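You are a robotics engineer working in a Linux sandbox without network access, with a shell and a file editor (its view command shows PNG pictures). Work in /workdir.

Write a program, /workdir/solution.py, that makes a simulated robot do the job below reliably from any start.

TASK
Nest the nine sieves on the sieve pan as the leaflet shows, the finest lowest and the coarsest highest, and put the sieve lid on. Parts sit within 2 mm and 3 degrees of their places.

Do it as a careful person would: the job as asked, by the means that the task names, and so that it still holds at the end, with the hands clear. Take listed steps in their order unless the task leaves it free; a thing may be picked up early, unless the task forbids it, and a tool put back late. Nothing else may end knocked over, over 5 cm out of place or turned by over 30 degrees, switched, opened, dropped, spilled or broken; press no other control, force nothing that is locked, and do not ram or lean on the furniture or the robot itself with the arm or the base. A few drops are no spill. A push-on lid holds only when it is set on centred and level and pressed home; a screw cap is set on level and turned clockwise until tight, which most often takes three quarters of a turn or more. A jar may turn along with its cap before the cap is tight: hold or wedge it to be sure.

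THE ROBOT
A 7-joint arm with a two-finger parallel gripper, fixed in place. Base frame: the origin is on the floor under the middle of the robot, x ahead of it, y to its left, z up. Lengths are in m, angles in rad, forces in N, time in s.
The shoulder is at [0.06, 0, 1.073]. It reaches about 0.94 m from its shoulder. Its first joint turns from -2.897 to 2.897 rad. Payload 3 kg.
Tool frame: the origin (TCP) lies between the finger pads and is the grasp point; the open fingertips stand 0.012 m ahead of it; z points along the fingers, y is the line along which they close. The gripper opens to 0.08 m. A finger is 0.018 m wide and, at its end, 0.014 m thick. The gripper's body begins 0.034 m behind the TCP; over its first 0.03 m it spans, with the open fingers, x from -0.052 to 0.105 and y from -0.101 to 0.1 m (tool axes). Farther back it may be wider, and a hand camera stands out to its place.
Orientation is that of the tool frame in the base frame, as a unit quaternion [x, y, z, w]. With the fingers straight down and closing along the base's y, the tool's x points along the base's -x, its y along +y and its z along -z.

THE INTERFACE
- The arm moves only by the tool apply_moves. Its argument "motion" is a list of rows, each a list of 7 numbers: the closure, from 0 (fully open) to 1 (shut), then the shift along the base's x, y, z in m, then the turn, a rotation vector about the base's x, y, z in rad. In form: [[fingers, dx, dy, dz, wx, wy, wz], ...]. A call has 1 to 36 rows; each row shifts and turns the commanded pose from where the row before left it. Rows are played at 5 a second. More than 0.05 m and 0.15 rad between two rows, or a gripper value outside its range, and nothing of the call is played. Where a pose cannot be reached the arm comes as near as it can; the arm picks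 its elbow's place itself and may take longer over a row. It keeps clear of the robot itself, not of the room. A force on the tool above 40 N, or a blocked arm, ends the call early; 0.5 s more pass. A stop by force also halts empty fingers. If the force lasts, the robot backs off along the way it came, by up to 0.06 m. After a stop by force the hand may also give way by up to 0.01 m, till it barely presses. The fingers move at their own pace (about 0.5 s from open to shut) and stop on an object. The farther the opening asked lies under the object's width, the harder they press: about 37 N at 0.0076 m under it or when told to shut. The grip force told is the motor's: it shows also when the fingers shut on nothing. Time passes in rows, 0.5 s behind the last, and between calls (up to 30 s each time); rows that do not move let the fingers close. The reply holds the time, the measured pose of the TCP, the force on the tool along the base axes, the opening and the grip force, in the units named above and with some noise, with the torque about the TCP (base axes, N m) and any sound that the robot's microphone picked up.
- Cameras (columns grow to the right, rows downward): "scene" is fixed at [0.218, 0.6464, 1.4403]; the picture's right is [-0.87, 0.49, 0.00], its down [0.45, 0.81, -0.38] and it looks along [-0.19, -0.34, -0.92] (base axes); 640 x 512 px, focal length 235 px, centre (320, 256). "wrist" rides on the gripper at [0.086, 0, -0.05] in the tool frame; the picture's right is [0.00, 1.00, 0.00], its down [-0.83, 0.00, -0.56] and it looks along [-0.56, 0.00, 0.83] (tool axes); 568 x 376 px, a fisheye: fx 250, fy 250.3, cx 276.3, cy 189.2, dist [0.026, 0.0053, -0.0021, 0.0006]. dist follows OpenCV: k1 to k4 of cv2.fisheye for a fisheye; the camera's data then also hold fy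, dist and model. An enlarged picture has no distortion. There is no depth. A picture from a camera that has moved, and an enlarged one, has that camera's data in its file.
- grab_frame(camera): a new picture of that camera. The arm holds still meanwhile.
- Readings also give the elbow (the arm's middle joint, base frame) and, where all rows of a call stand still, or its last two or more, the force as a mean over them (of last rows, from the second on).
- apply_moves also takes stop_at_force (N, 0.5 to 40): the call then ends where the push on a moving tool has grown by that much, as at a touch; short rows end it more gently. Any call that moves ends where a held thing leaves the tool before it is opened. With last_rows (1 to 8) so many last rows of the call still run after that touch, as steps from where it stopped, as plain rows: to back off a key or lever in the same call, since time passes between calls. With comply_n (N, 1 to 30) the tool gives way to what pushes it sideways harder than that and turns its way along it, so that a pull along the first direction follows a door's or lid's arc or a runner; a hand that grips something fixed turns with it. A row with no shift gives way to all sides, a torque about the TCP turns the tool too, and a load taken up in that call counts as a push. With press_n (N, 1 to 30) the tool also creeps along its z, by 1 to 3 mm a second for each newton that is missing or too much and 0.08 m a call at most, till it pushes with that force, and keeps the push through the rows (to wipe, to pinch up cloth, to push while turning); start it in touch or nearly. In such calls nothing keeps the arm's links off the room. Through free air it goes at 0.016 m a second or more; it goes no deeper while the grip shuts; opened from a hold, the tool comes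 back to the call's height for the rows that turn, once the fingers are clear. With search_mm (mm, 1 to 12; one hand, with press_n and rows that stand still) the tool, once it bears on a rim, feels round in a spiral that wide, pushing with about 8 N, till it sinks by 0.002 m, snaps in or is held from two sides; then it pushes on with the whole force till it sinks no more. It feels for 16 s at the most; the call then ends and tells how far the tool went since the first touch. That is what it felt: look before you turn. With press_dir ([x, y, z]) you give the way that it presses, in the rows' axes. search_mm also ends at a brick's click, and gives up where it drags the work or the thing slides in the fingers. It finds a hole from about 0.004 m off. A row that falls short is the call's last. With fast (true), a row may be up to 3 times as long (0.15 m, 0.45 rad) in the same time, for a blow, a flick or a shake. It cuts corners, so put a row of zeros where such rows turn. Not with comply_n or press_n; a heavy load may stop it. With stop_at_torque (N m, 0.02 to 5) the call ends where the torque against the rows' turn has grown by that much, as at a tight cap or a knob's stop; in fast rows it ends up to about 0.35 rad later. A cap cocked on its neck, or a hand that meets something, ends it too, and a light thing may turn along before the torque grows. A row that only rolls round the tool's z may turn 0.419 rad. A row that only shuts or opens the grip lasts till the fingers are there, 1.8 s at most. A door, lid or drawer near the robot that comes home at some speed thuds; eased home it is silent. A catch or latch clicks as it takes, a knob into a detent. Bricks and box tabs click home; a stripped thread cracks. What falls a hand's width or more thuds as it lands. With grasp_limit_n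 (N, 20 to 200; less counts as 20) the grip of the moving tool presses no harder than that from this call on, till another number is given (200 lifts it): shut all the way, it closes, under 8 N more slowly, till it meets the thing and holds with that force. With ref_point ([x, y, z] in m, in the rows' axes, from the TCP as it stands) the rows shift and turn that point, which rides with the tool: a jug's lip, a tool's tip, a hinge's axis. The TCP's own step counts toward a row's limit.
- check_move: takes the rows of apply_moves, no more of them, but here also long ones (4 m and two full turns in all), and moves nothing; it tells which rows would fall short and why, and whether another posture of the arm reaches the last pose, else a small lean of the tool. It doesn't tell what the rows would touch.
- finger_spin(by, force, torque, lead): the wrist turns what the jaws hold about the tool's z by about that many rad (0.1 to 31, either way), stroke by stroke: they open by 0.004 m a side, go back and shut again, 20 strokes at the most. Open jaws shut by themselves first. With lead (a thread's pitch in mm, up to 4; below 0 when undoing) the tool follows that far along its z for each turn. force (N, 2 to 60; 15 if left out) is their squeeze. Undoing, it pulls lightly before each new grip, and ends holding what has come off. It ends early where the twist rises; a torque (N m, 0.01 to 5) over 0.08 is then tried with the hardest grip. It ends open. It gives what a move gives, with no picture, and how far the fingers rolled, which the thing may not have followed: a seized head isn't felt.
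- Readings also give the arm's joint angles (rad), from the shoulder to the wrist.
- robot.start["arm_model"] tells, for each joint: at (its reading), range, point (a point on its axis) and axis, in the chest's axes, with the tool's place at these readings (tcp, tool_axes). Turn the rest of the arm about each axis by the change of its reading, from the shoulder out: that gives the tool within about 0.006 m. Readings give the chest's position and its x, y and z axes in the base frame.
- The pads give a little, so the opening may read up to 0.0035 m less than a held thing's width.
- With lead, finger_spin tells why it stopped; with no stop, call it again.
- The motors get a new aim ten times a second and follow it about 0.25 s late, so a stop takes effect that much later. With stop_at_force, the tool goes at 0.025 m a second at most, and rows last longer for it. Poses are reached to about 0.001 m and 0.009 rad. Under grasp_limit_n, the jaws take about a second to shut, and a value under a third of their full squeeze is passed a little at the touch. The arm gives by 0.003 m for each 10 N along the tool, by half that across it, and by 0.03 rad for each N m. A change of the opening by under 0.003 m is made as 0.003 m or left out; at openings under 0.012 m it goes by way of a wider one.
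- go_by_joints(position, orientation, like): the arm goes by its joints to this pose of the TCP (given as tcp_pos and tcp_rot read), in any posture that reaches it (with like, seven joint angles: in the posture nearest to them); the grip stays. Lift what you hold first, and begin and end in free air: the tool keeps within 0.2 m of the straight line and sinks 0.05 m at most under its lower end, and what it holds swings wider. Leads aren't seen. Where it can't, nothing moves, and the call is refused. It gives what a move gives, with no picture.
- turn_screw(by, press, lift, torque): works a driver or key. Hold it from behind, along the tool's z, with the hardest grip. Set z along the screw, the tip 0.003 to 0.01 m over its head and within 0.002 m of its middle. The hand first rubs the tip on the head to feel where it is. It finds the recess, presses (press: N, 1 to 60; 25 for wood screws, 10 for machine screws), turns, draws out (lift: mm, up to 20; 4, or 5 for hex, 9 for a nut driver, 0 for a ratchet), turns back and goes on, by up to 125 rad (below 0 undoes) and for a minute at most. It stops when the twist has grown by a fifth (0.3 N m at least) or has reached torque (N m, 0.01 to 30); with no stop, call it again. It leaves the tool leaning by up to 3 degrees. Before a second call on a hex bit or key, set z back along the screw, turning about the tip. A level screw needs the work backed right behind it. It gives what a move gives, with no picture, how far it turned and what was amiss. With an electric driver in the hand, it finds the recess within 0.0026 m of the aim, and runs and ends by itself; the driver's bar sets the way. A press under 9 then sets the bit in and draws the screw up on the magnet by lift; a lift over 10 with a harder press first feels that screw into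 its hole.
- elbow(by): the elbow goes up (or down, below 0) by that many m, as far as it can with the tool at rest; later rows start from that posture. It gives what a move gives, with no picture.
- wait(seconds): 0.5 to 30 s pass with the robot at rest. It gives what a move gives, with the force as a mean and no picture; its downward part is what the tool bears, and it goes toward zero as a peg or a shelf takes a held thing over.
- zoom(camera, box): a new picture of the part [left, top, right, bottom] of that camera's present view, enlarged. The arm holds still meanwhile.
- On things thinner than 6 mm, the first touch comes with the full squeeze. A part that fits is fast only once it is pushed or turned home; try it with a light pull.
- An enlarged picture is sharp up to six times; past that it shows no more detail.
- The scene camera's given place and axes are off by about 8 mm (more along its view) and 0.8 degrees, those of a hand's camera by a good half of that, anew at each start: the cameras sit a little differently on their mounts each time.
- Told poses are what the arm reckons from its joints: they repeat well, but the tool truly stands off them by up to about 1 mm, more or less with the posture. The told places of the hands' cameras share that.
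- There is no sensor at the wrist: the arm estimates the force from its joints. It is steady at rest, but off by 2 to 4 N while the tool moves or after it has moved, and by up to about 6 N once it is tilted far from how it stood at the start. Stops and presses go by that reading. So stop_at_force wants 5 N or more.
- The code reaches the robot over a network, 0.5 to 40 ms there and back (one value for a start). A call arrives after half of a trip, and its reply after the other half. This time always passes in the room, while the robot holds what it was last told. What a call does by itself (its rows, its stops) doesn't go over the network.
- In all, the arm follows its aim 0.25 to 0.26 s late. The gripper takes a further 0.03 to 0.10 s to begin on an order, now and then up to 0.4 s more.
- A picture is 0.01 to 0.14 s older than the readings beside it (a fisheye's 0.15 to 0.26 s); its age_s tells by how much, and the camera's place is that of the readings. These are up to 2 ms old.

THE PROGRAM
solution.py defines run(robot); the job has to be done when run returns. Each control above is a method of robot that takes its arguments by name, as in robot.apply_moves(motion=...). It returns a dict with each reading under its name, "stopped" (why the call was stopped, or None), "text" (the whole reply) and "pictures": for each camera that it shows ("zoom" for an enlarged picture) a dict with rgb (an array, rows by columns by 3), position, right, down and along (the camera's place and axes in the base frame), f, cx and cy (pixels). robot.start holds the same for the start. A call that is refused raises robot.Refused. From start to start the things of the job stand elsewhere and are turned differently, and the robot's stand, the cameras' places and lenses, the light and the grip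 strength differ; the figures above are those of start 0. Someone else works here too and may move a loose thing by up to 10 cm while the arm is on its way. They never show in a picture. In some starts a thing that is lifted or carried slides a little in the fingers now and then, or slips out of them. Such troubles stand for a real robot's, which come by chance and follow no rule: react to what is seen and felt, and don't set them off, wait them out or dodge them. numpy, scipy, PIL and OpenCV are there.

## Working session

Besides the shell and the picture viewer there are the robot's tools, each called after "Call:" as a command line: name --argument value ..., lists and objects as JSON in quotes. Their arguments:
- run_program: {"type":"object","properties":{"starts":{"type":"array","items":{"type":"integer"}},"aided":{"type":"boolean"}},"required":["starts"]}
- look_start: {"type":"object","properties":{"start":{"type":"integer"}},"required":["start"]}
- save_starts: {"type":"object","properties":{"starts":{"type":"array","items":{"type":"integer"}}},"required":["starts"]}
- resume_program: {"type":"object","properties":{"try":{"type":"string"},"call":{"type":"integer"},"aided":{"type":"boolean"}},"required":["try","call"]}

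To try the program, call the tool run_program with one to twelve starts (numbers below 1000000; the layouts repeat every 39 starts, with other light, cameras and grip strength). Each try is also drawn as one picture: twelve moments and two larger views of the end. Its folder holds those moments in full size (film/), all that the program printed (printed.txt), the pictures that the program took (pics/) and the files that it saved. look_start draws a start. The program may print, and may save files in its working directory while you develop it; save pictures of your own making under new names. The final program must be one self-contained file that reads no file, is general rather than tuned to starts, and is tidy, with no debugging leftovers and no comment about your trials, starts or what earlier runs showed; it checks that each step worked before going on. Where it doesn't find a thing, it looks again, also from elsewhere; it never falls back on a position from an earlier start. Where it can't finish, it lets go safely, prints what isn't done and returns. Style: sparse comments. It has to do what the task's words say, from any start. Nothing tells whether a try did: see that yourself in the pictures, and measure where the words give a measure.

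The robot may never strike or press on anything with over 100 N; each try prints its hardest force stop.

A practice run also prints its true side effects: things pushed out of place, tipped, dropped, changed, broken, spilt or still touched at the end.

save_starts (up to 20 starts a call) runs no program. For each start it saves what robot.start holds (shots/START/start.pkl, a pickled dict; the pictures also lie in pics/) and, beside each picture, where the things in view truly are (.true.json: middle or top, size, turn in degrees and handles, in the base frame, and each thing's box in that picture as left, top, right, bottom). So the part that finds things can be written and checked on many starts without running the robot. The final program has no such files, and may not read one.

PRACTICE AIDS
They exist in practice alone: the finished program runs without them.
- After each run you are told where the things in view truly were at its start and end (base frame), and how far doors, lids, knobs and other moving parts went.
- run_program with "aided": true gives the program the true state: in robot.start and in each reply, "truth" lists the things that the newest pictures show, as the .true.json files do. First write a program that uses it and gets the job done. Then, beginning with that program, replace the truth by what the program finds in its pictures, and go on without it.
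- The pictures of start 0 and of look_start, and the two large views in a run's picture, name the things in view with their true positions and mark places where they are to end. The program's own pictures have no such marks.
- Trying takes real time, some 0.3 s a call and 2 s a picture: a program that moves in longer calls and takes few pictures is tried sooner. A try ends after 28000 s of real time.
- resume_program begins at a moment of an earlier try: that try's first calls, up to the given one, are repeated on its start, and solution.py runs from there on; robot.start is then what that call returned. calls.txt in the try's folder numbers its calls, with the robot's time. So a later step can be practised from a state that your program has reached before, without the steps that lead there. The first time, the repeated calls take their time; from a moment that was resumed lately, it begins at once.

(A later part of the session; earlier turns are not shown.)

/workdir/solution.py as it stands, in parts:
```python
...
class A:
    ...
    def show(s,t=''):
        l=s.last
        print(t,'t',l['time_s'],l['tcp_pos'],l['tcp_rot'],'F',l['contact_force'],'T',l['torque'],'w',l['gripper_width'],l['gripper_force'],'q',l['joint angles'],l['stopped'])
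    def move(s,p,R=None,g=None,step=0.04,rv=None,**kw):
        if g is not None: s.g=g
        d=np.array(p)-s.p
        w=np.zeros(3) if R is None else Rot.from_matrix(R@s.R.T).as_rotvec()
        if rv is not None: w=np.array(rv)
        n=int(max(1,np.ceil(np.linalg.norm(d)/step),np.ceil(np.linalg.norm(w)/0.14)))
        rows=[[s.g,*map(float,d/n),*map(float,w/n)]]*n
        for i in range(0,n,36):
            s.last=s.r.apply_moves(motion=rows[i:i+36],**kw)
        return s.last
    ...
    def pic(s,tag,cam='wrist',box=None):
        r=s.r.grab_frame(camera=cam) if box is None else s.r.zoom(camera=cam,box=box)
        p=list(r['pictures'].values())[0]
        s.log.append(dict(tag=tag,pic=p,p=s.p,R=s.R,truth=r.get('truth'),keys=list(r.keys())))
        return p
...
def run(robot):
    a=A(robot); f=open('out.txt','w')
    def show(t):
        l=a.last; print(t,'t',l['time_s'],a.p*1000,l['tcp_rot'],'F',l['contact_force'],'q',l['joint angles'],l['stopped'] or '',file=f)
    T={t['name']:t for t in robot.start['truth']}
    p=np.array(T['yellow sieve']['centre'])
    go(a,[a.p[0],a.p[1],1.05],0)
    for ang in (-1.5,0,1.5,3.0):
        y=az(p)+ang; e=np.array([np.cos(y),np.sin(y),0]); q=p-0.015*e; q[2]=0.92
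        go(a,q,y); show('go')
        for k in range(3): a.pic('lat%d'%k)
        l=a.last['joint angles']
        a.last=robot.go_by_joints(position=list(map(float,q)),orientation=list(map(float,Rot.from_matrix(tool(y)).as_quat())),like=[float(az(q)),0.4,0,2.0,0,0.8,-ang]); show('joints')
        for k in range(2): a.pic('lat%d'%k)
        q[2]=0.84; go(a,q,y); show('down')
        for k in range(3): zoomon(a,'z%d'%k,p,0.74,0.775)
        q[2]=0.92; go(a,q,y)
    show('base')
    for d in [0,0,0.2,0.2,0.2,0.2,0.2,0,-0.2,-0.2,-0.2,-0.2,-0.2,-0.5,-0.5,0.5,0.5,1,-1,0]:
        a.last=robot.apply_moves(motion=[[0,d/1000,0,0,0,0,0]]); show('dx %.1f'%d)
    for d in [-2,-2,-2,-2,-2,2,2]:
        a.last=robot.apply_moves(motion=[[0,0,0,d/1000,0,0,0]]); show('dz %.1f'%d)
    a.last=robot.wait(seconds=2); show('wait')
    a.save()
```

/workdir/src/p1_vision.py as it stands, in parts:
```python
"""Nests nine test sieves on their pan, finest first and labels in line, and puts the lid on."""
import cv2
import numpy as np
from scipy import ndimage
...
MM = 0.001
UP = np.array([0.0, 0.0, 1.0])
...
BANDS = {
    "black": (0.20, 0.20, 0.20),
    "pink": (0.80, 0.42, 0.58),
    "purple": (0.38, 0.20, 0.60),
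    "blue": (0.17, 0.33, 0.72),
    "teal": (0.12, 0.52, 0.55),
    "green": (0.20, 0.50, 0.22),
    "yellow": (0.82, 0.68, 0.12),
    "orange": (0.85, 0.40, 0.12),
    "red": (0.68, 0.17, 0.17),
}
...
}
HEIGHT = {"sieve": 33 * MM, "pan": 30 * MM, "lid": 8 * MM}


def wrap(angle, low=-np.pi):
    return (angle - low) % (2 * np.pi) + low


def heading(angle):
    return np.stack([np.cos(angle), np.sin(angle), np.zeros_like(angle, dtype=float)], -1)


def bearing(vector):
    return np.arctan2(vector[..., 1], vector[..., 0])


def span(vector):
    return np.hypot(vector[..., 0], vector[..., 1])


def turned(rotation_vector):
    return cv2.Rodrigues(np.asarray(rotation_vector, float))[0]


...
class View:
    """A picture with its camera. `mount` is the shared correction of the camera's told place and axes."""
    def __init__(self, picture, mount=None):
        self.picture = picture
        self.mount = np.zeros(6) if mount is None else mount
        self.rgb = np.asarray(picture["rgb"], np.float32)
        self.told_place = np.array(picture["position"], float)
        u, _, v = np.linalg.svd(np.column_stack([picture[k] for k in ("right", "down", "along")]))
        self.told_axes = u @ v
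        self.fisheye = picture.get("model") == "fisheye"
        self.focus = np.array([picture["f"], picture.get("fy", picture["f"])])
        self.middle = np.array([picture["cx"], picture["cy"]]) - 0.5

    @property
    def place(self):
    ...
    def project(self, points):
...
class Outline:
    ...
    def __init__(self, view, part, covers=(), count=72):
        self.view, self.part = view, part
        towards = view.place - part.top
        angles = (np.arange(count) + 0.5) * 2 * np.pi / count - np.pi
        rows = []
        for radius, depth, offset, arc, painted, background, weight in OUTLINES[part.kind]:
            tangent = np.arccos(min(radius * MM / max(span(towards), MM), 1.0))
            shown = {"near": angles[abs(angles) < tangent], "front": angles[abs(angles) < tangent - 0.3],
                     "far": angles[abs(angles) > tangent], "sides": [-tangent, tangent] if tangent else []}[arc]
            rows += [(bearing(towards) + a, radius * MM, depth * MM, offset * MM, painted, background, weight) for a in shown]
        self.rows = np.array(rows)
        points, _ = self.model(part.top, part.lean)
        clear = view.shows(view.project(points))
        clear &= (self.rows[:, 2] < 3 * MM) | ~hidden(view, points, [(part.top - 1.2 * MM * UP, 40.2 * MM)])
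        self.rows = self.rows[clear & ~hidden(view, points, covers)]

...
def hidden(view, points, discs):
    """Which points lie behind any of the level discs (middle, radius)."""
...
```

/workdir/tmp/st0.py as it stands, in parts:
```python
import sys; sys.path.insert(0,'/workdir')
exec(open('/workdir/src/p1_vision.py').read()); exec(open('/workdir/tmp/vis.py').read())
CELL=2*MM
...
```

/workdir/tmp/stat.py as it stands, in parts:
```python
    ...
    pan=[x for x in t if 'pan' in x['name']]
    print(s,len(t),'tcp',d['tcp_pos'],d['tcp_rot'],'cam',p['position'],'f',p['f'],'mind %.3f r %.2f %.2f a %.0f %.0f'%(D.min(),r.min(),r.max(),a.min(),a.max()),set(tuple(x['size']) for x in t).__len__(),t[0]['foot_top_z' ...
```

View /workdir/tmp/a.jpg

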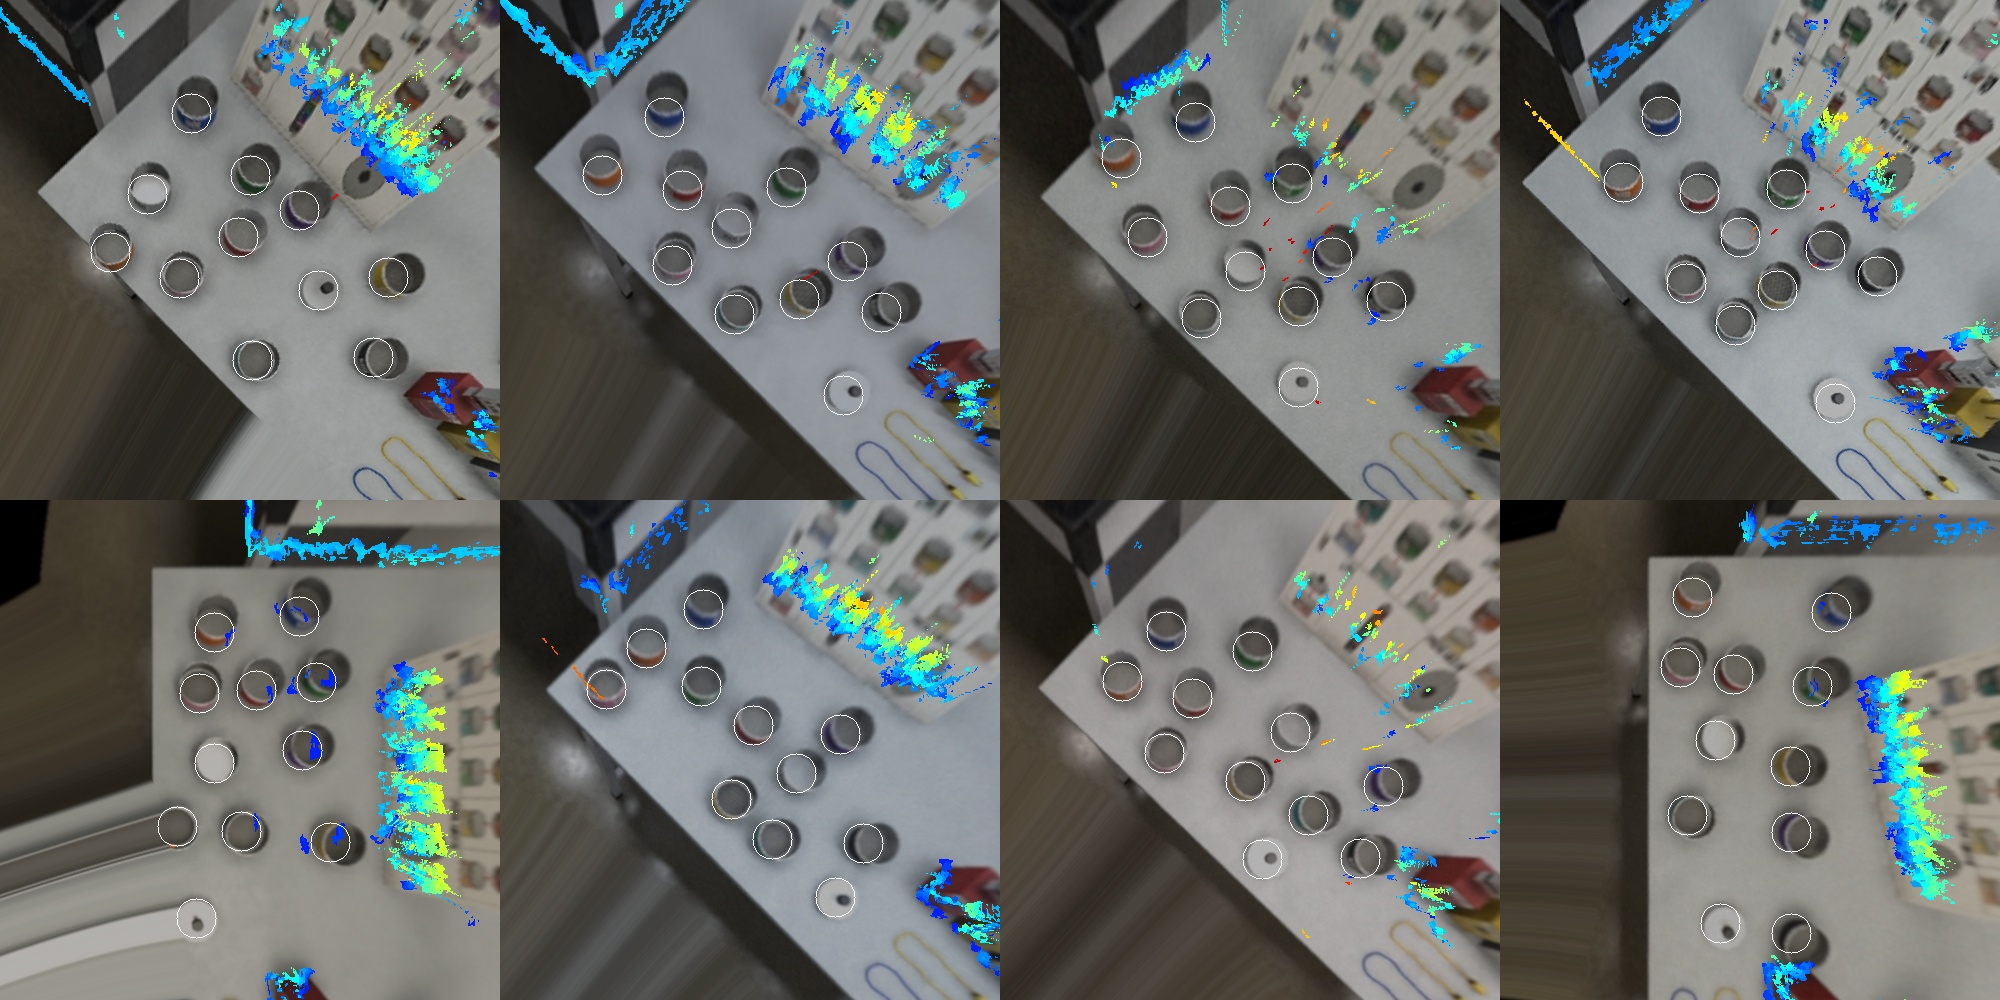

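```bash
cd /workdir; cat > src/p2_arm.py <<'EOF'


class Trouble(Exception):
    """A step did not work as planned."""


def tool_axes(yaw, tilt=0.0):
    """Fingers down and the camera looking towards `yaw`; a positive tilt swings the fingers that way too."""
    return turned(yaw * UP) @ turned([0.0, -tilt, 0.0]) @ np.diag([-1.0, 1.0, -1.0])


def yaw_of(axes):
    return bearing(axes[..., 1]) - np.pi / 2


def turn_between(axes, other):
    return Rotation.from_matrix(other @ np.swapaxes(axes, -1, -2)).as_rotvec()


class Arm:
    def __init__(self, robot):
        self.robot, self.reading = robot, robot.start
        self.model = {key: np.array(value) for key, value in robot.start["arm_model"].items()}
        self.chest = np.array(robot.start["chest position"])
        self.shoulder = self.chest + self.model["point"][1]
        self.opening = FULL_OPENING
        self.settled = True

    @property
    def position(self):
        return np.array(self.reading["tcp_pos"])

    @property
    def axes(self):
        return Rotation.from_quat(self.reading["tcp_rot"]).as_matrix()

    @property
    def joints(self):
        return np.array(self.reading["joint angles"])

    def forward(self, joints):
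        """The tool's places and axes, and the joints' places and axes, for rows of joint angles."""
        model, count = self.model, len(joints)
        turn, shift = np.tile(np.eye(3), (count, 1, 1)), np.tile(self.chest, (count, 1))
        places, ways = [], []
        for point, axis, angles in zip(model["point"], model["axis"], (joints - model["at"]).T):
            places.append(turn @ point + shift)
            ways.append(turn @ axis)
            turn = turn @ Rotation.from_rotvec(angles[:, None] * axis).as_matrix()
            shift = places[-1] - turn @ point
        return turn @ model["tcp"] + shift, turn @ model["tool_axes"].T, np.stack(places, 1), np.stack(ways, 1)

    def postures(self, positions, axes):
        """Elbow-up joint angles for the tool poses, and which of the poses are well within reach."""
        positions, axes = np.reshape(positions, (-1, 3)), np.reshape(axes, (-1, 3, 3))
        low, high = self.model["range"].T
        joints = np.tile([0.0, 0.4, 0.0, 1.9, 0.0, 0.8, 0.0], (len(positions), 1))
        joints[:, 0] = bearing(positions - self.shoulder)
        joints[:, 6] = wrap(joints[:, 0] - yaw_of(axes), (low[6] + high[6]) / 2 - np.pi)
        for _ in range(16):
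            tool, frames, places, ways = self.forward(joints)
            miss = np.c_[positions - tool, 0.3 * turn_between(frames, axes)]
            slopes = np.concatenate([np.cross(ways, tool[:, None] - places), 0.3 * ways], 2)
            slopes[:, 2] = 0
            steps = np.linalg.solve(slopes @ slopes.swapaxes(1, 2) + 1e-4 * np.eye(7), slopes @ miss[..., None])
            joints += np.clip(steps[..., 0], -0.4, 0.4)
        within = ((joints > low + 0.12) & (joints < high - 0.12)).all(1) & (joints[:, 3] > LEAST_BEND)
        return joints, within & (np.linalg.norm(miss, axis=1) < 0.5 * MM)

    def call(self, control, **arguments):
        try:
            self.reading = getattr(self.robot, control)(**arguments)
        except self.robot.Refused as refusal:
            raise Trouble(f"{control} was refused: {refusal}") from None
        self.settled = control == "wait"
        return self.reading["stopped"]

    def settle(self):
        if not self.settled:
            self.call("wait", seconds=0.5)

    def swing(self, joints):
        """Goes to that posture by the joints."""
        position, axes = (x[0] for x in self.forward(joints[None])[:2])
        stop = self.call("go_by_joints", position=position.tolist(), like=joints.tolist(),
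                         orientation=Rotation.from_matrix(axes).as_quat().tolist())
        if stop:
            raise Trouble(f"the arm stopped on its way: {stop}")

    def glide(self, position, axes=None, step=0.02, **limits):
        """Goes to that pose in a straight line and returns why it stopped early, if it did."""
        way = np.r_[position - self.position, np.zeros(3) if axes is None else turn_between(self.axes, axes)]
        count = int(np.clip(np.ceil(max(np.linalg.norm(way[:3]) / step, np.linalg.norm(way[3:]) / 0.1)), 1, 36))
        return self.call("apply_moves", motion=[[self.closure, *(way / count).tolist()]] * count, **limits)

    @property
    def closure(self):
        return 1 - self.opening / FULL_OPENING

    def set_fingers(self, opening):
        self.opening = opening
        self.call("apply_moves", motion=[[self.closure, *[0.0] * 6]] * 2)


class Camera:
    """The wrist camera."""

    def __init__(self, arm):
        self.arm, self.mount = arm, np.zeros(6)
        self.first = View(arm.robot.start["pictures"]["wrist"])
        self.offset = (self.first.told_place - arm.position) @ arm.axes
        self.turn = arm.axes.T @ self.first.told_axes

    def expected(self, position, axes):
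        """The view that the camera would have at that pose of the tool, without a new picture."""
        view = copy.copy(self.first)
        view.mount, view.told_place, view.told_axes = self.mount, position + axes @ self.offset, axes @ self.turn
        view.covers = hand_covers(position, axes, self.arm.reading["gripper_width"])
        return view

    def take(self, points=None):
        """A picture from where the arm stands, enlarged round the points if any are given."""
        arm = self.arm
        arm.settle()
        expected = self.expected(arm.position, arm.axes)
        if points is None:
            picture = arm.robot.grab_frame(camera="wrist")["pictures"]["wrist"]
        else:
            pixels = expected.project(points)
            middle, half = (pixels.min(0) + pixels.max(0)) / 2, max(np.ptp(pixels, axis=0).max() / 2, 30)
            box = np.clip([middle - half, middle + half], 0, expected.rgb.shape[1::-1])
            if np.ptp(box, axis=0).min() < 20:
                raise Trouble("the camera does not face the part")
            picture = arm.robot.zoom(camera="wrist", box=box.astype(int).ravel().tolist())["pictures"]["zoom"]
        view = View(picture, self.mount)
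        view.covers = expected.covers
        return view


def hand_covers(position, axes, opening):
    """Discs that stand for what the fingers and the gripper's body hide from the camera."""
    discs = [((0, y, -34), 35) for y in range(-90, 91, 15)]
    for z, outwards, radius in FINGER:
        discs += [((0, side * (opening / MM / 2 + outwards), z), radius + 3) for side in (-1, 1)]
    return [(position + axes @ middle * MM, radius * MM) for middle, radius in discs]
EOF
python - <<'EOF'
import re
p='/workdir/src/p1_vision.py'; s=open(p).read()
s=s.replace('import cv2\n','import copy\n\nimport cv2\n',1)
s=s.replace('''    "black": (0.20, 0.20, 0.20),
    "pink": (0.80, 0.42, 0.58),
    "purple": (0.38, 0.20, 0.60),
    "blue": (0.17, 0.33, 0.72),
    "teal": (0.12, 0.52, 0.55),
    "green": (0.20, 0.50, 0.22),
    "yellow": (0.82, 0.68, 0.12),
    "orange": (0.85, 0.40, 0.12),
    "red": (0.68, 0.17, 0.17),''','''    "black": (0.29, 0.29, 0.29),
    "pink": (0.87, 0.56, 0.67),
    "purple": (0.43, 0.32, 0.56),
    "blue": (0.32, 0.40, 0.64),
    "teal": (0.31, 0.58, 0.59),
    "green": (0.32, 0.52, 0.34),
    "yellow": (0.84, 0.76, 0.28),
    "orange": (0.86, 0.47, 0.28),
    "red": (0.74, 0.31, 0.31),''')
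s=s.replace('''HEIGHT = {"sieve": 33 * MM, "pan": 30 * MM, "lid": 8 * MM}
''','''HEIGHT = {"sieve": 33 * MM, "pan": 30 * MM, "lid": 8 * MM}

FULL_OPENING = 80 * MM
LEAST_BEND = 0.72  # of the elbow, rad
# Slices of a finger: place along the tool, the middle's distance from the pad's face, radius (mm).
FINGER = [(11, 7, 9), (6, 7, 9.5), (1, 7.5, 10), (-4, 8, 10), (-9, 9, 10.5), (-14, 11, 11), (-19, 14, 12), (-24, 17, 13),
          (-29, 19, 14)]
''')
s=s.replace('''        self.middle = np.array([picture["cx"], picture["cy"]]) - 0.5
''','''        self.middle = np.array([picture["cx"], picture["cy"]]) - 0.5
        self.covers = []
''')
s=s.replace("self.rows = self.rows[clear & ~hidden(view, points, covers)]","self.rows = self.rows[clear & ~hidden(view, points, [*covers, *view.covers])]")
open(p,'w').write(s)
EOF
cat > src/dev_rec.py <<'EOF'


import pickle as _pickle, time as _time
np.set_printoptions(precision=2, suppress=True, linewidth=170)


class Recorder:
    def __init__(self, robot):
        self.robot, self.start, self.Refused = robot, robot.start, robot.Refused
        self.file = open("calls.pkl", "wb")
        self.truth = {t["name"]: t for t in robot.start.get("truth") or []}
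        self.count = 0
        self.note("start", {}, robot.start)

    def note(self, name, kw, reply):
        r = dict(reply)
        if r.get("pictures"):
            r["pictures"] = {k: {**p, "rgb": cv2.imencode(".png", np.ascontiguousarray(p["rgb"]))[1]} for k, p in r["pictures"].items()}
        _pickle.dump((name, kw, r), self.file)
        self.file.flush()

    def __getattr__(self, name):
        def call(**kw):
            self.count += 1
            try:
                reply = getattr(self.robot, name)(**kw)
            except self.Refused as e:
                self.note(name, kw, {"refused": str(e)})
                raise
            self.note(name, kw, reply)
            self.truth.update({t["name"]: t for t in reply.get("truth") or []})
            return reply
        return call


_log = None


def log(*a):
    global _log
    _log = _log or open("log.txt", "w")
    print(*a, file=_log, flush=True)
EOF
cat > tmp/e1.py <<'EOF'


def run(robot):
    robot = Recorder(robot)
    arm = Arm(robot); cam = Camera(arm)
    T = robot.truth
    C = {n: np.array(t["centre"]) for n, t in T.items() if "sieve" in n and "leaf" not in n}
    mid = np.mean(list(C.values()), 0)
    az, r = bearing(mid - arm.shoulder), span(mid - arm.shoulder)
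    arm.glide(arm.position * [1, 1, 0] + 1.2 * UP, step=0.04)
    for side in (1, -1):
        p = mid - heading(az) * min(0.12, r - 0.36) + side * 0.17 * heading(az + np.pi / 2); p[2] = 1.2
        yaw = az - side * 0.75
        R = tool_axes(yaw, -0.2)
        q, ok = arm.postures(p, R); log("station", p, q, ok)
        arm.swing(q[0]); log(arm.reading["time_s"], arm.position * 1000, arm.joints, arm.reading["text"])
        for d in (0.05 * heading(yaw + np.pi / 2), 0.05 * heading(yaw + np.pi), 0 * UP):
            arm.glide(p + d, R, 0.04); cam.take()
        for n, c in C.items():
            pts = np.vstack([c + 0.062 * heading(np.linspace(0, 6.28, 12)) + dz * UP for dz in (-0.02, 0.02)])
            try: cam.take(pts)
            except Trouble as e: log(n, e)
EOF
cat src/p1_vision.py src/p2_arm.py src/dev_rec.py tmp/e1.py > solution.py
```

```text
(no output)
```

Call:
run_program --starts '[15,27,20,0,5,8]' --aided true

```text
start 15: the program ran to its end; ended at 20 s after 43 calls; force stops 0; side effects: none; picture: runs/009_start15/film.png
truly, at the start (base frame, m): sieve pan middle [0.317, 0.449, 0.755], turned 158.0 degrees; black sieve middle [0.6, 0.389, 0.756], turned -49.0 degrees; pink sieve middle [0.122, 0.517, 0.756], turned -43.0 degrees; purple sieve middle [0.492, 0.476, 0.756], turned -13.0 degrees; blue sieve middle [0.217, 0.746, 0.756], turned 94.0 degrees; teal sieve middle [0.229, 0.355, 0.756], turned -30.0 degrees; green sieve middle [0.411, 0.624, 0.756], turned -25.0 degrees; yellow sieve middle [0.424, 0.378, 0.756], turned -43.0 degrees; orange sieve middle [0.07, 0.675, 0.756], turned -94.0 degrees; red sieve middle [0.287, 0.578, 0.756], turned -44.0 degrees; sieve lid middle [0.424, 0.217, 0.754], turned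 -117.0 degrees
truly, at the end (base frame, m): sieve pan middle [0.317, 0.449, 0.755], turned 158.0 degrees; black sieve middle [0.6, 0.389, 0.756], turned -49.0 degrees; pink sieve middle [0.122, 0.517, 0.756], turned -43.0 degrees; purple sieve middle [0.492, 0.476, 0.756], turned -13.0 degrees; blue sieve middle [0.217, 0.746, 0.756], turned 94.0 degrees; teal sieve middle [0.229, 0.355, 0.756], turned -30.0 degrees; green sieve middle [0.411, 0.624, 0.756], turned -25.0 degrees; yellow sieve middle [0.424, 0.378, 0.756], turned -43.0 degrees; orange sieve middle [0.07, 0.675, 0.756], turned -94.0 degrees; red sieve middle [0.287, 0.578, 0.756], turned -44.0 degrees; sieve lid middle [0.424, 0.217, 0.754], turned -117.0 degrees

start 27: the program ran to its end; ended at 20 s after 43 calls; force stops 0; side effects: none; picture: runs/009_start27/film.png
truly, at the start (base frame, m): sieve pan middle [0.493, 0.427, 0.755], turned 113.0 degrees; black sieve middle [0.633, 0.175, 0.756], turned 119.0 degrees; pink sieve middle [0.241, 0.385, 0.756], turned 101.0 degrees; purple sieve middle [0.68, 0.318, 0.756], turned 16.0 degrees; blue sieve middle [0.246, 0.628, 0.756], turned 44.0 degrees; teal sieve middle [0.529, 0.26, 0.756], turned 152.0 degrees; green sieve middle [0.418, 0.588, 0.756], turned -140.0 degrees; yellow sieve middle [0.403, 0.328, 0.756], turned -109.0 degrees; orange sieve middle [0.158, 0.529, 0.756], turned 33.0 degrees; red sieve middle [0.297, 0.494, 0.756], turned -40.0 degrees; sieve lid middle [0.438, 0.173, 0.754], turned -87.0 degrees
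truly, at the end (base frame, m): sieve pan middle [0.493, 0.427, 0.755], turned 113.0 degrees; black sieve middle [0.633, 0.175, 0.756], turned 119.0 degrees; pink sieve middle [0.241, 0.385, 0.756], turned 101.0 degrees; purple sieve middle [0.68, 0.318, 0.756], turned 16.0 degrees; blue sieve middle [0.246, 0.628, 0.756], turned 44.0 degrees; teal sieve middle [0.529, 0.26, 0.756], turned 152.0 degrees; green sieve middle [0.418, 0.588, 0.756], turned -140.0 degrees; yellow sieve middle [0.403, 0.328, 0.756], turned -109.0 degrees; orange sieve middle [0.158, 0.529, 0.756], turned 33.0 degrees; red sieve middle [0.297, 0.494, 0.756], turned -40.0 degrees; sieve lid middle [0.438, 0.173, 0.754], turned -87.0 degrees

start 20: the program ran to its end; ended at 20 s after 43 calls; force stops 0; side effects: none; picture: runs/009_start20/film.png
truly, at the start (base frame, m): sieve pan middle [0.431, 0.149, 0.755], turned 64.0 degrees; black sieve middle [0.485, 0.012, 0.756], turned 90.0 degrees; pink sieve middle [0.401, 0.288, 0.756], turned 60.0 degrees; purple sieve middle [0.606, 0.174, 0.756], turned -98.0 degrees; blue sieve middle [0.601, 0.442, 0.756], turned 177.0 degrees; teal sieve middle [0.356, 0.022, 0.756], turned 80.0 degrees; green sieve middle [0.635, 0.311, 0.756], turned -96.0 degrees; yellow sieve middle [0.663, -0.009, 0.756], turned -120.0 degrees; orange sieve middle [0.43, 0.411, 0.756], turned 99.0 degrees; red sieve middle [0.515, 0.294, 0.756], turned -89.0 degrees; sieve lid middle [0.394, -0.161, 0.754], turned -60.0 degrees
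truly, at the end (base frame, m): sieve pan middle [0.431, 0.149, 0.755], turned 64.0 degrees; black sieve middle [0.485, 0.012, 0.756], turned 90.0 degrees; pink sieve middle [0.401, 0.288, 0.756], turned 60.0 degrees; purple sieve middle [0.606, 0.174, 0.756], turned -98.0 degrees; blue sieve middle [0.601, 0.442, 0.756], turned 177.0 degrees; teal sieve middle [0.356, 0.022, 0.756], turned 80.0 degrees; green sieve middle [0.635, 0.311, 0.756], turned -96.0 degrees; yellow sieve middle [0.663, -0.009, 0.756], turned -120.0 degrees; orange sieve middle [0.43, 0.411, 0.756], turned 99.0 degrees; red sieve middle [0.515, 0.294, 0.756], turned -89.0 degrees; sieve lid middle [0.394, -0.161, 0.754], turned -60.0 degrees

start 0: the program ran to its end; ended at 19 s after 43 calls; force stops 0; side effects: none; picture: runs/009_start0/film.png
truly, at the start (base frame, m): sieve pan middle [0.233, 0.502, 0.755], turned 167.0 degrees; black sieve middle [0.637, 0.249, 0.756], turned -61.0 degrees; pink sieve middle [0.328, 0.399, 0.756], turned 168.0 degrees; purple sieve middle [0.672, 0.408, 0.756], turned 23.0 degrees; blue sieve middle [0.307, 0.821, 0.756], turned 174.0 degrees; teal sieve middle [0.407, 0.285, 0.756], turned 114.0 degrees; green sieve middle [0.333, 0.592, 0.756], turned 58.0 degrees; yellow sieve middle [0.537, 0.449, 0.756], turned -74.0 degrees; orange sieve middle [0.163, 0.61, 0.756], turned 115.0 degrees; red sieve middle [0.438, 0.535, 0.756], turned 139.0 degrees; sieve lid middle [0.539, 0.194, 0.754], turned 40.0 degrees
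truly, at the end (base frame, m): sieve pan middle [0.233, 0.502, 0.755], turned 167.0 degrees; black sieve middle [0.637, 0.249, 0.756], turned -61.0 degrees; pink sieve middle [0.328, 0.399, 0.756], turned 168.0 degrees; purple sieve middle [0.672, 0.408, 0.756], turned 23.0 degrees; blue sieve middle [0.307, 0.821, 0.756], turned 174.0 degrees; teal sieve middle [0.407, 0.285, 0.756], turned 114.0 degrees; green sieve middle [0.333, 0.592, 0.756], turned 58.0 degrees; yellow sieve middle [0.537, 0.449, 0.756], turned -74.0 degrees; orange sieve middle [0.163, 0.61, 0.756], turned 115.0 degrees; red sieve middle [0.438, 0.535, 0.756], turned 139.0 degrees; sieve lid middle [0.539, 0.194, 0.754], turned 40.0 degrees

start 5: the program ran to its end; ended at 19 s after 43 calls; force stops 0; side effects: none; picture: runs/009_start5/film.png
truly, at the start (base frame, m): sieve pan middle [0.357, 0.353, 0.755], turned -121.0 degrees; black sieve middle [0.56, 0.204, 0.756], turned 136.0 degrees; pink sieve middle [0.169, 0.447, 0.756], turned 144.0 degrees; purple sieve middle [0.651, 0.347, 0.756], turned -154.0 degrees; blue sieve middle [0.397, 0.58, 0.756], turned -110.0 degrees; teal sieve middle [0.337, 0.202, 0.756], turned -77.0 degrees; green sieve middle [0.248, 0.596, 0.756], turned -39.0 degrees; yellow sieve middle [0.514, 0.434, 0.756], turned 51.0 degrees; orange sieve middle [0.07, 0.531, 0.756], turned 180.0 degrees; red sieve middle [0.318, 0.495, 0.756], turned -133.0 degrees; sieve lid middle [0.474, 0.29, 0.754], turned 44.0 degrees
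truly, at the end (base frame, m): sieve pan middle [0.357, 0.353, 0.755], turned -121.0 degrees; black sieve middle [0.56, 0.204, 0.756], turned 136.0 degrees; pink sieve middle [0.169, 0.447, 0.756], turned 144.0 degrees; purple sieve middle [0.651, 0.347, 0.756], turned -154.0 degrees; blue sieve middle [0.397, 0.58, 0.756], turned -110.0 degrees; teal sieve middle [0.337, 0.202, 0.756], turned -77.0 degrees; green sieve middle [0.248, 0.596, 0.756], turned -39.0 degrees; yellow sieve middle [0.514, 0.434, 0.756], turned 51.0 degrees; orange sieve middle [0.07, 0.531, 0.756], turned 180.0 degrees; red sieve middle [0.318, 0.495, 0.756], turned -133.0 degrees; sieve lid middle [0.474, 0.29, 0.754], turned 44.0 degrees

start 8: the program ran to its end; ended at 19 s after 43 calls; force stops 0; side effects: none; picture: runs/009_start8/film.png
truly, at the start (base frame, m): sieve pan middle [0.343, 0.385, 0.755], turned 44.0 degrees; black sieve middle [0.588, 0.22, 0.756], turned 127.0 degrees; pink sieve middle [0.186, 0.385, 0.756], turned -33.0 degrees; purple sieve middle [0.529, 0.368, 0.756], turned -116.0 degrees; blue sieve middle [0.299, 0.709, 0.756], turned -112.0 degrees; teal sieve middle [0.434, 0.297, 0.756], turned 63.0 degrees; green sieve middle [0.396, 0.544, 0.756], turned -96.0 degrees; yellow sieve middle [0.282, 0.273, 0.756], turned -74.0 degrees; orange sieve middle [0.176, 0.58, 0.756], turned -114.0 degrees; red sieve middle [0.263, 0.486, 0.756], turned -48.0 degrees; sieve lid middle [0.519, 0.133, 0.754], turned -31.0 degrees
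truly, at the end (base frame, m): sieve pan middle [0.343, 0.385, 0.755], turned 44.0 degrees; black sieve middle [0.588, 0.22, 0.756], turned 127.0 degrees; pink sieve middle [0.186, 0.385, 0.756], turned -33.0 degrees; purple sieve middle [0.529, 0.368, 0.756], turned -116.0 degrees; blue sieve middle [0.299, 0.709, 0.756], turned -112.0 degrees; teal sieve middle [0.434, 0.297, 0.756], turned 63.0 degrees; green sieve middle [0.396, 0.544, 0.756], turned -96.0 degrees; yellow sieve middle [0.282, 0.273, 0.756], turned -74.0 degrees; orange sieve middle [0.176, 0.58, 0.756], turned -114.0 degrees; red sieve middle [0.263, 0.486, 0.756], turned -48.0 degrees; sieve lid middle [0.519, 0.133, 0.754], turned -31.0 degrees
```

```bash
cd /workdir; cat runs/009_start15/log.txt | cut -c1-400; cat runs/009_start15/calls.txt | head -14; cat > tmp/ld.py <<'EOF'
import pickle,cv2,numpy as np,glob
def load(d):
    out=[]; f=open(d+'/calls.pkl','rb')
    while True:
        try: n,kw,r=pickle.load(f)
        except Exception: break
        for p in (r.get('pictures') or {}).values(): p['rgb']=cv2.imdecode(p['rgb'],1)
        out.append((n,kw,r))
    return out
def truth0(L):
    return {t['name'].replace('sieve','').strip():t for t in L[0][2]['truth']}
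EOF
python - <<'EOF'
exec(open('/workdir/tmp/ld.py').read())
ims=[]
for s in (15,20,0):
    L=load(f'/workdir/runs/009_start{s}')
    W=[r['pictures']['wrist']['rgb'][:,:,::-1] for n,k,r in L if n=='grab_frame']
    ims.append(np.hstack([W[2],W[5]]))
Z=[cv2.resize(r['pictures']['zoom']['rgb'][:,:,::-1],(189,189),interpolation=cv2.INTER_AREA) for n,k,r in L if n=='zoom']
Z+=[Z[0]*0]*2
z=np.vstack([np.hstack(Z[i:i+6]) for i in range(0,24,6)])
cv2.imwrite('/workdir/tmp/a.jpg',np.vstack(ims+[cv2.resize(z,(1136,756))]))
EOF
```

```text
station [0.12 0.47 1.2 ] [[ 1.37 -0.22  0.    1.97  0.17  1.49  1.02]] [ True]
2.9 [ 119.4  466.8 1200.1] [ 1.35 -0.22  0.02  1.97  0.18  1.5   1.02] time_s: 2.9
tcp_pos: [0.1194, 0.4668, 1.2001]
tcp_rot: [-0.16, 0.982, -0.017, -0.1]
contact_force: [-1.2, 0.0, 1.0]
torque: [-0.07, -0.17, -0.14]
gripper_width: 0.08
gripper_force: 0.0
joint angles: [1.354, -0.223, 0.016, 1.974, 0.178, 1.497, 1.023]
elbow: [0.061, 0.0101, 1.3992]
chest position: [-0.0001, 0.0, 1.073]
chest axes: [[1.0, 0.0001, 0.0], [-0.0001, 1.0, 0.0], [0.0, 0.0, 1.0]]
station [0.42 0.3  1.2 ] [[ 0.78 -0.22  0.    1.97 -0.17  1.49 -1.02]] [ True]
12.8 [ 419.2  304.4 1200. ] [ 0.78 -0.23 -0.01  1.98 -0.17  1.49 -1.02] time_s: 12.8
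tcp_pos: [0.4192, 0.3044, 1.2]
tcp_rot: [0.786, -0.611, 0.078, 0.059]
contact_force: [-1.6, 0.9, -0.3]
torque: [-0.17, -0.16, 0.03]
gripper_width: 0.08
gripper_force: 0.1
joint angles: [0.784, -0.227, -0.009, 1.977, -0.173, 1.489, -1.021]
elbow: [0.0669, 0.006, 1.399]
chest position: [-0.0001, -0.0001, 1.073]
chest axes: [[1.0, 0.0, 0.0], [0.0, 1.0, 0.0], [0.0, 0.0, 1.0]]
1 1.8 s apply_moves
2 2.9 s go_by_joints
3 3.9 s apply_moves
4 5.0 s wait
5 5.0 s grab_frame
6 5.9 s apply_moves
7 6.9 s wait
8 6.9 s grab_frame
9 7.9 s apply_moves
10 8.9 s wait
11 9.0 s grab_frame
12 9.0 s zoom
13 9.0 s zoom
14 9.1 s zoom
```

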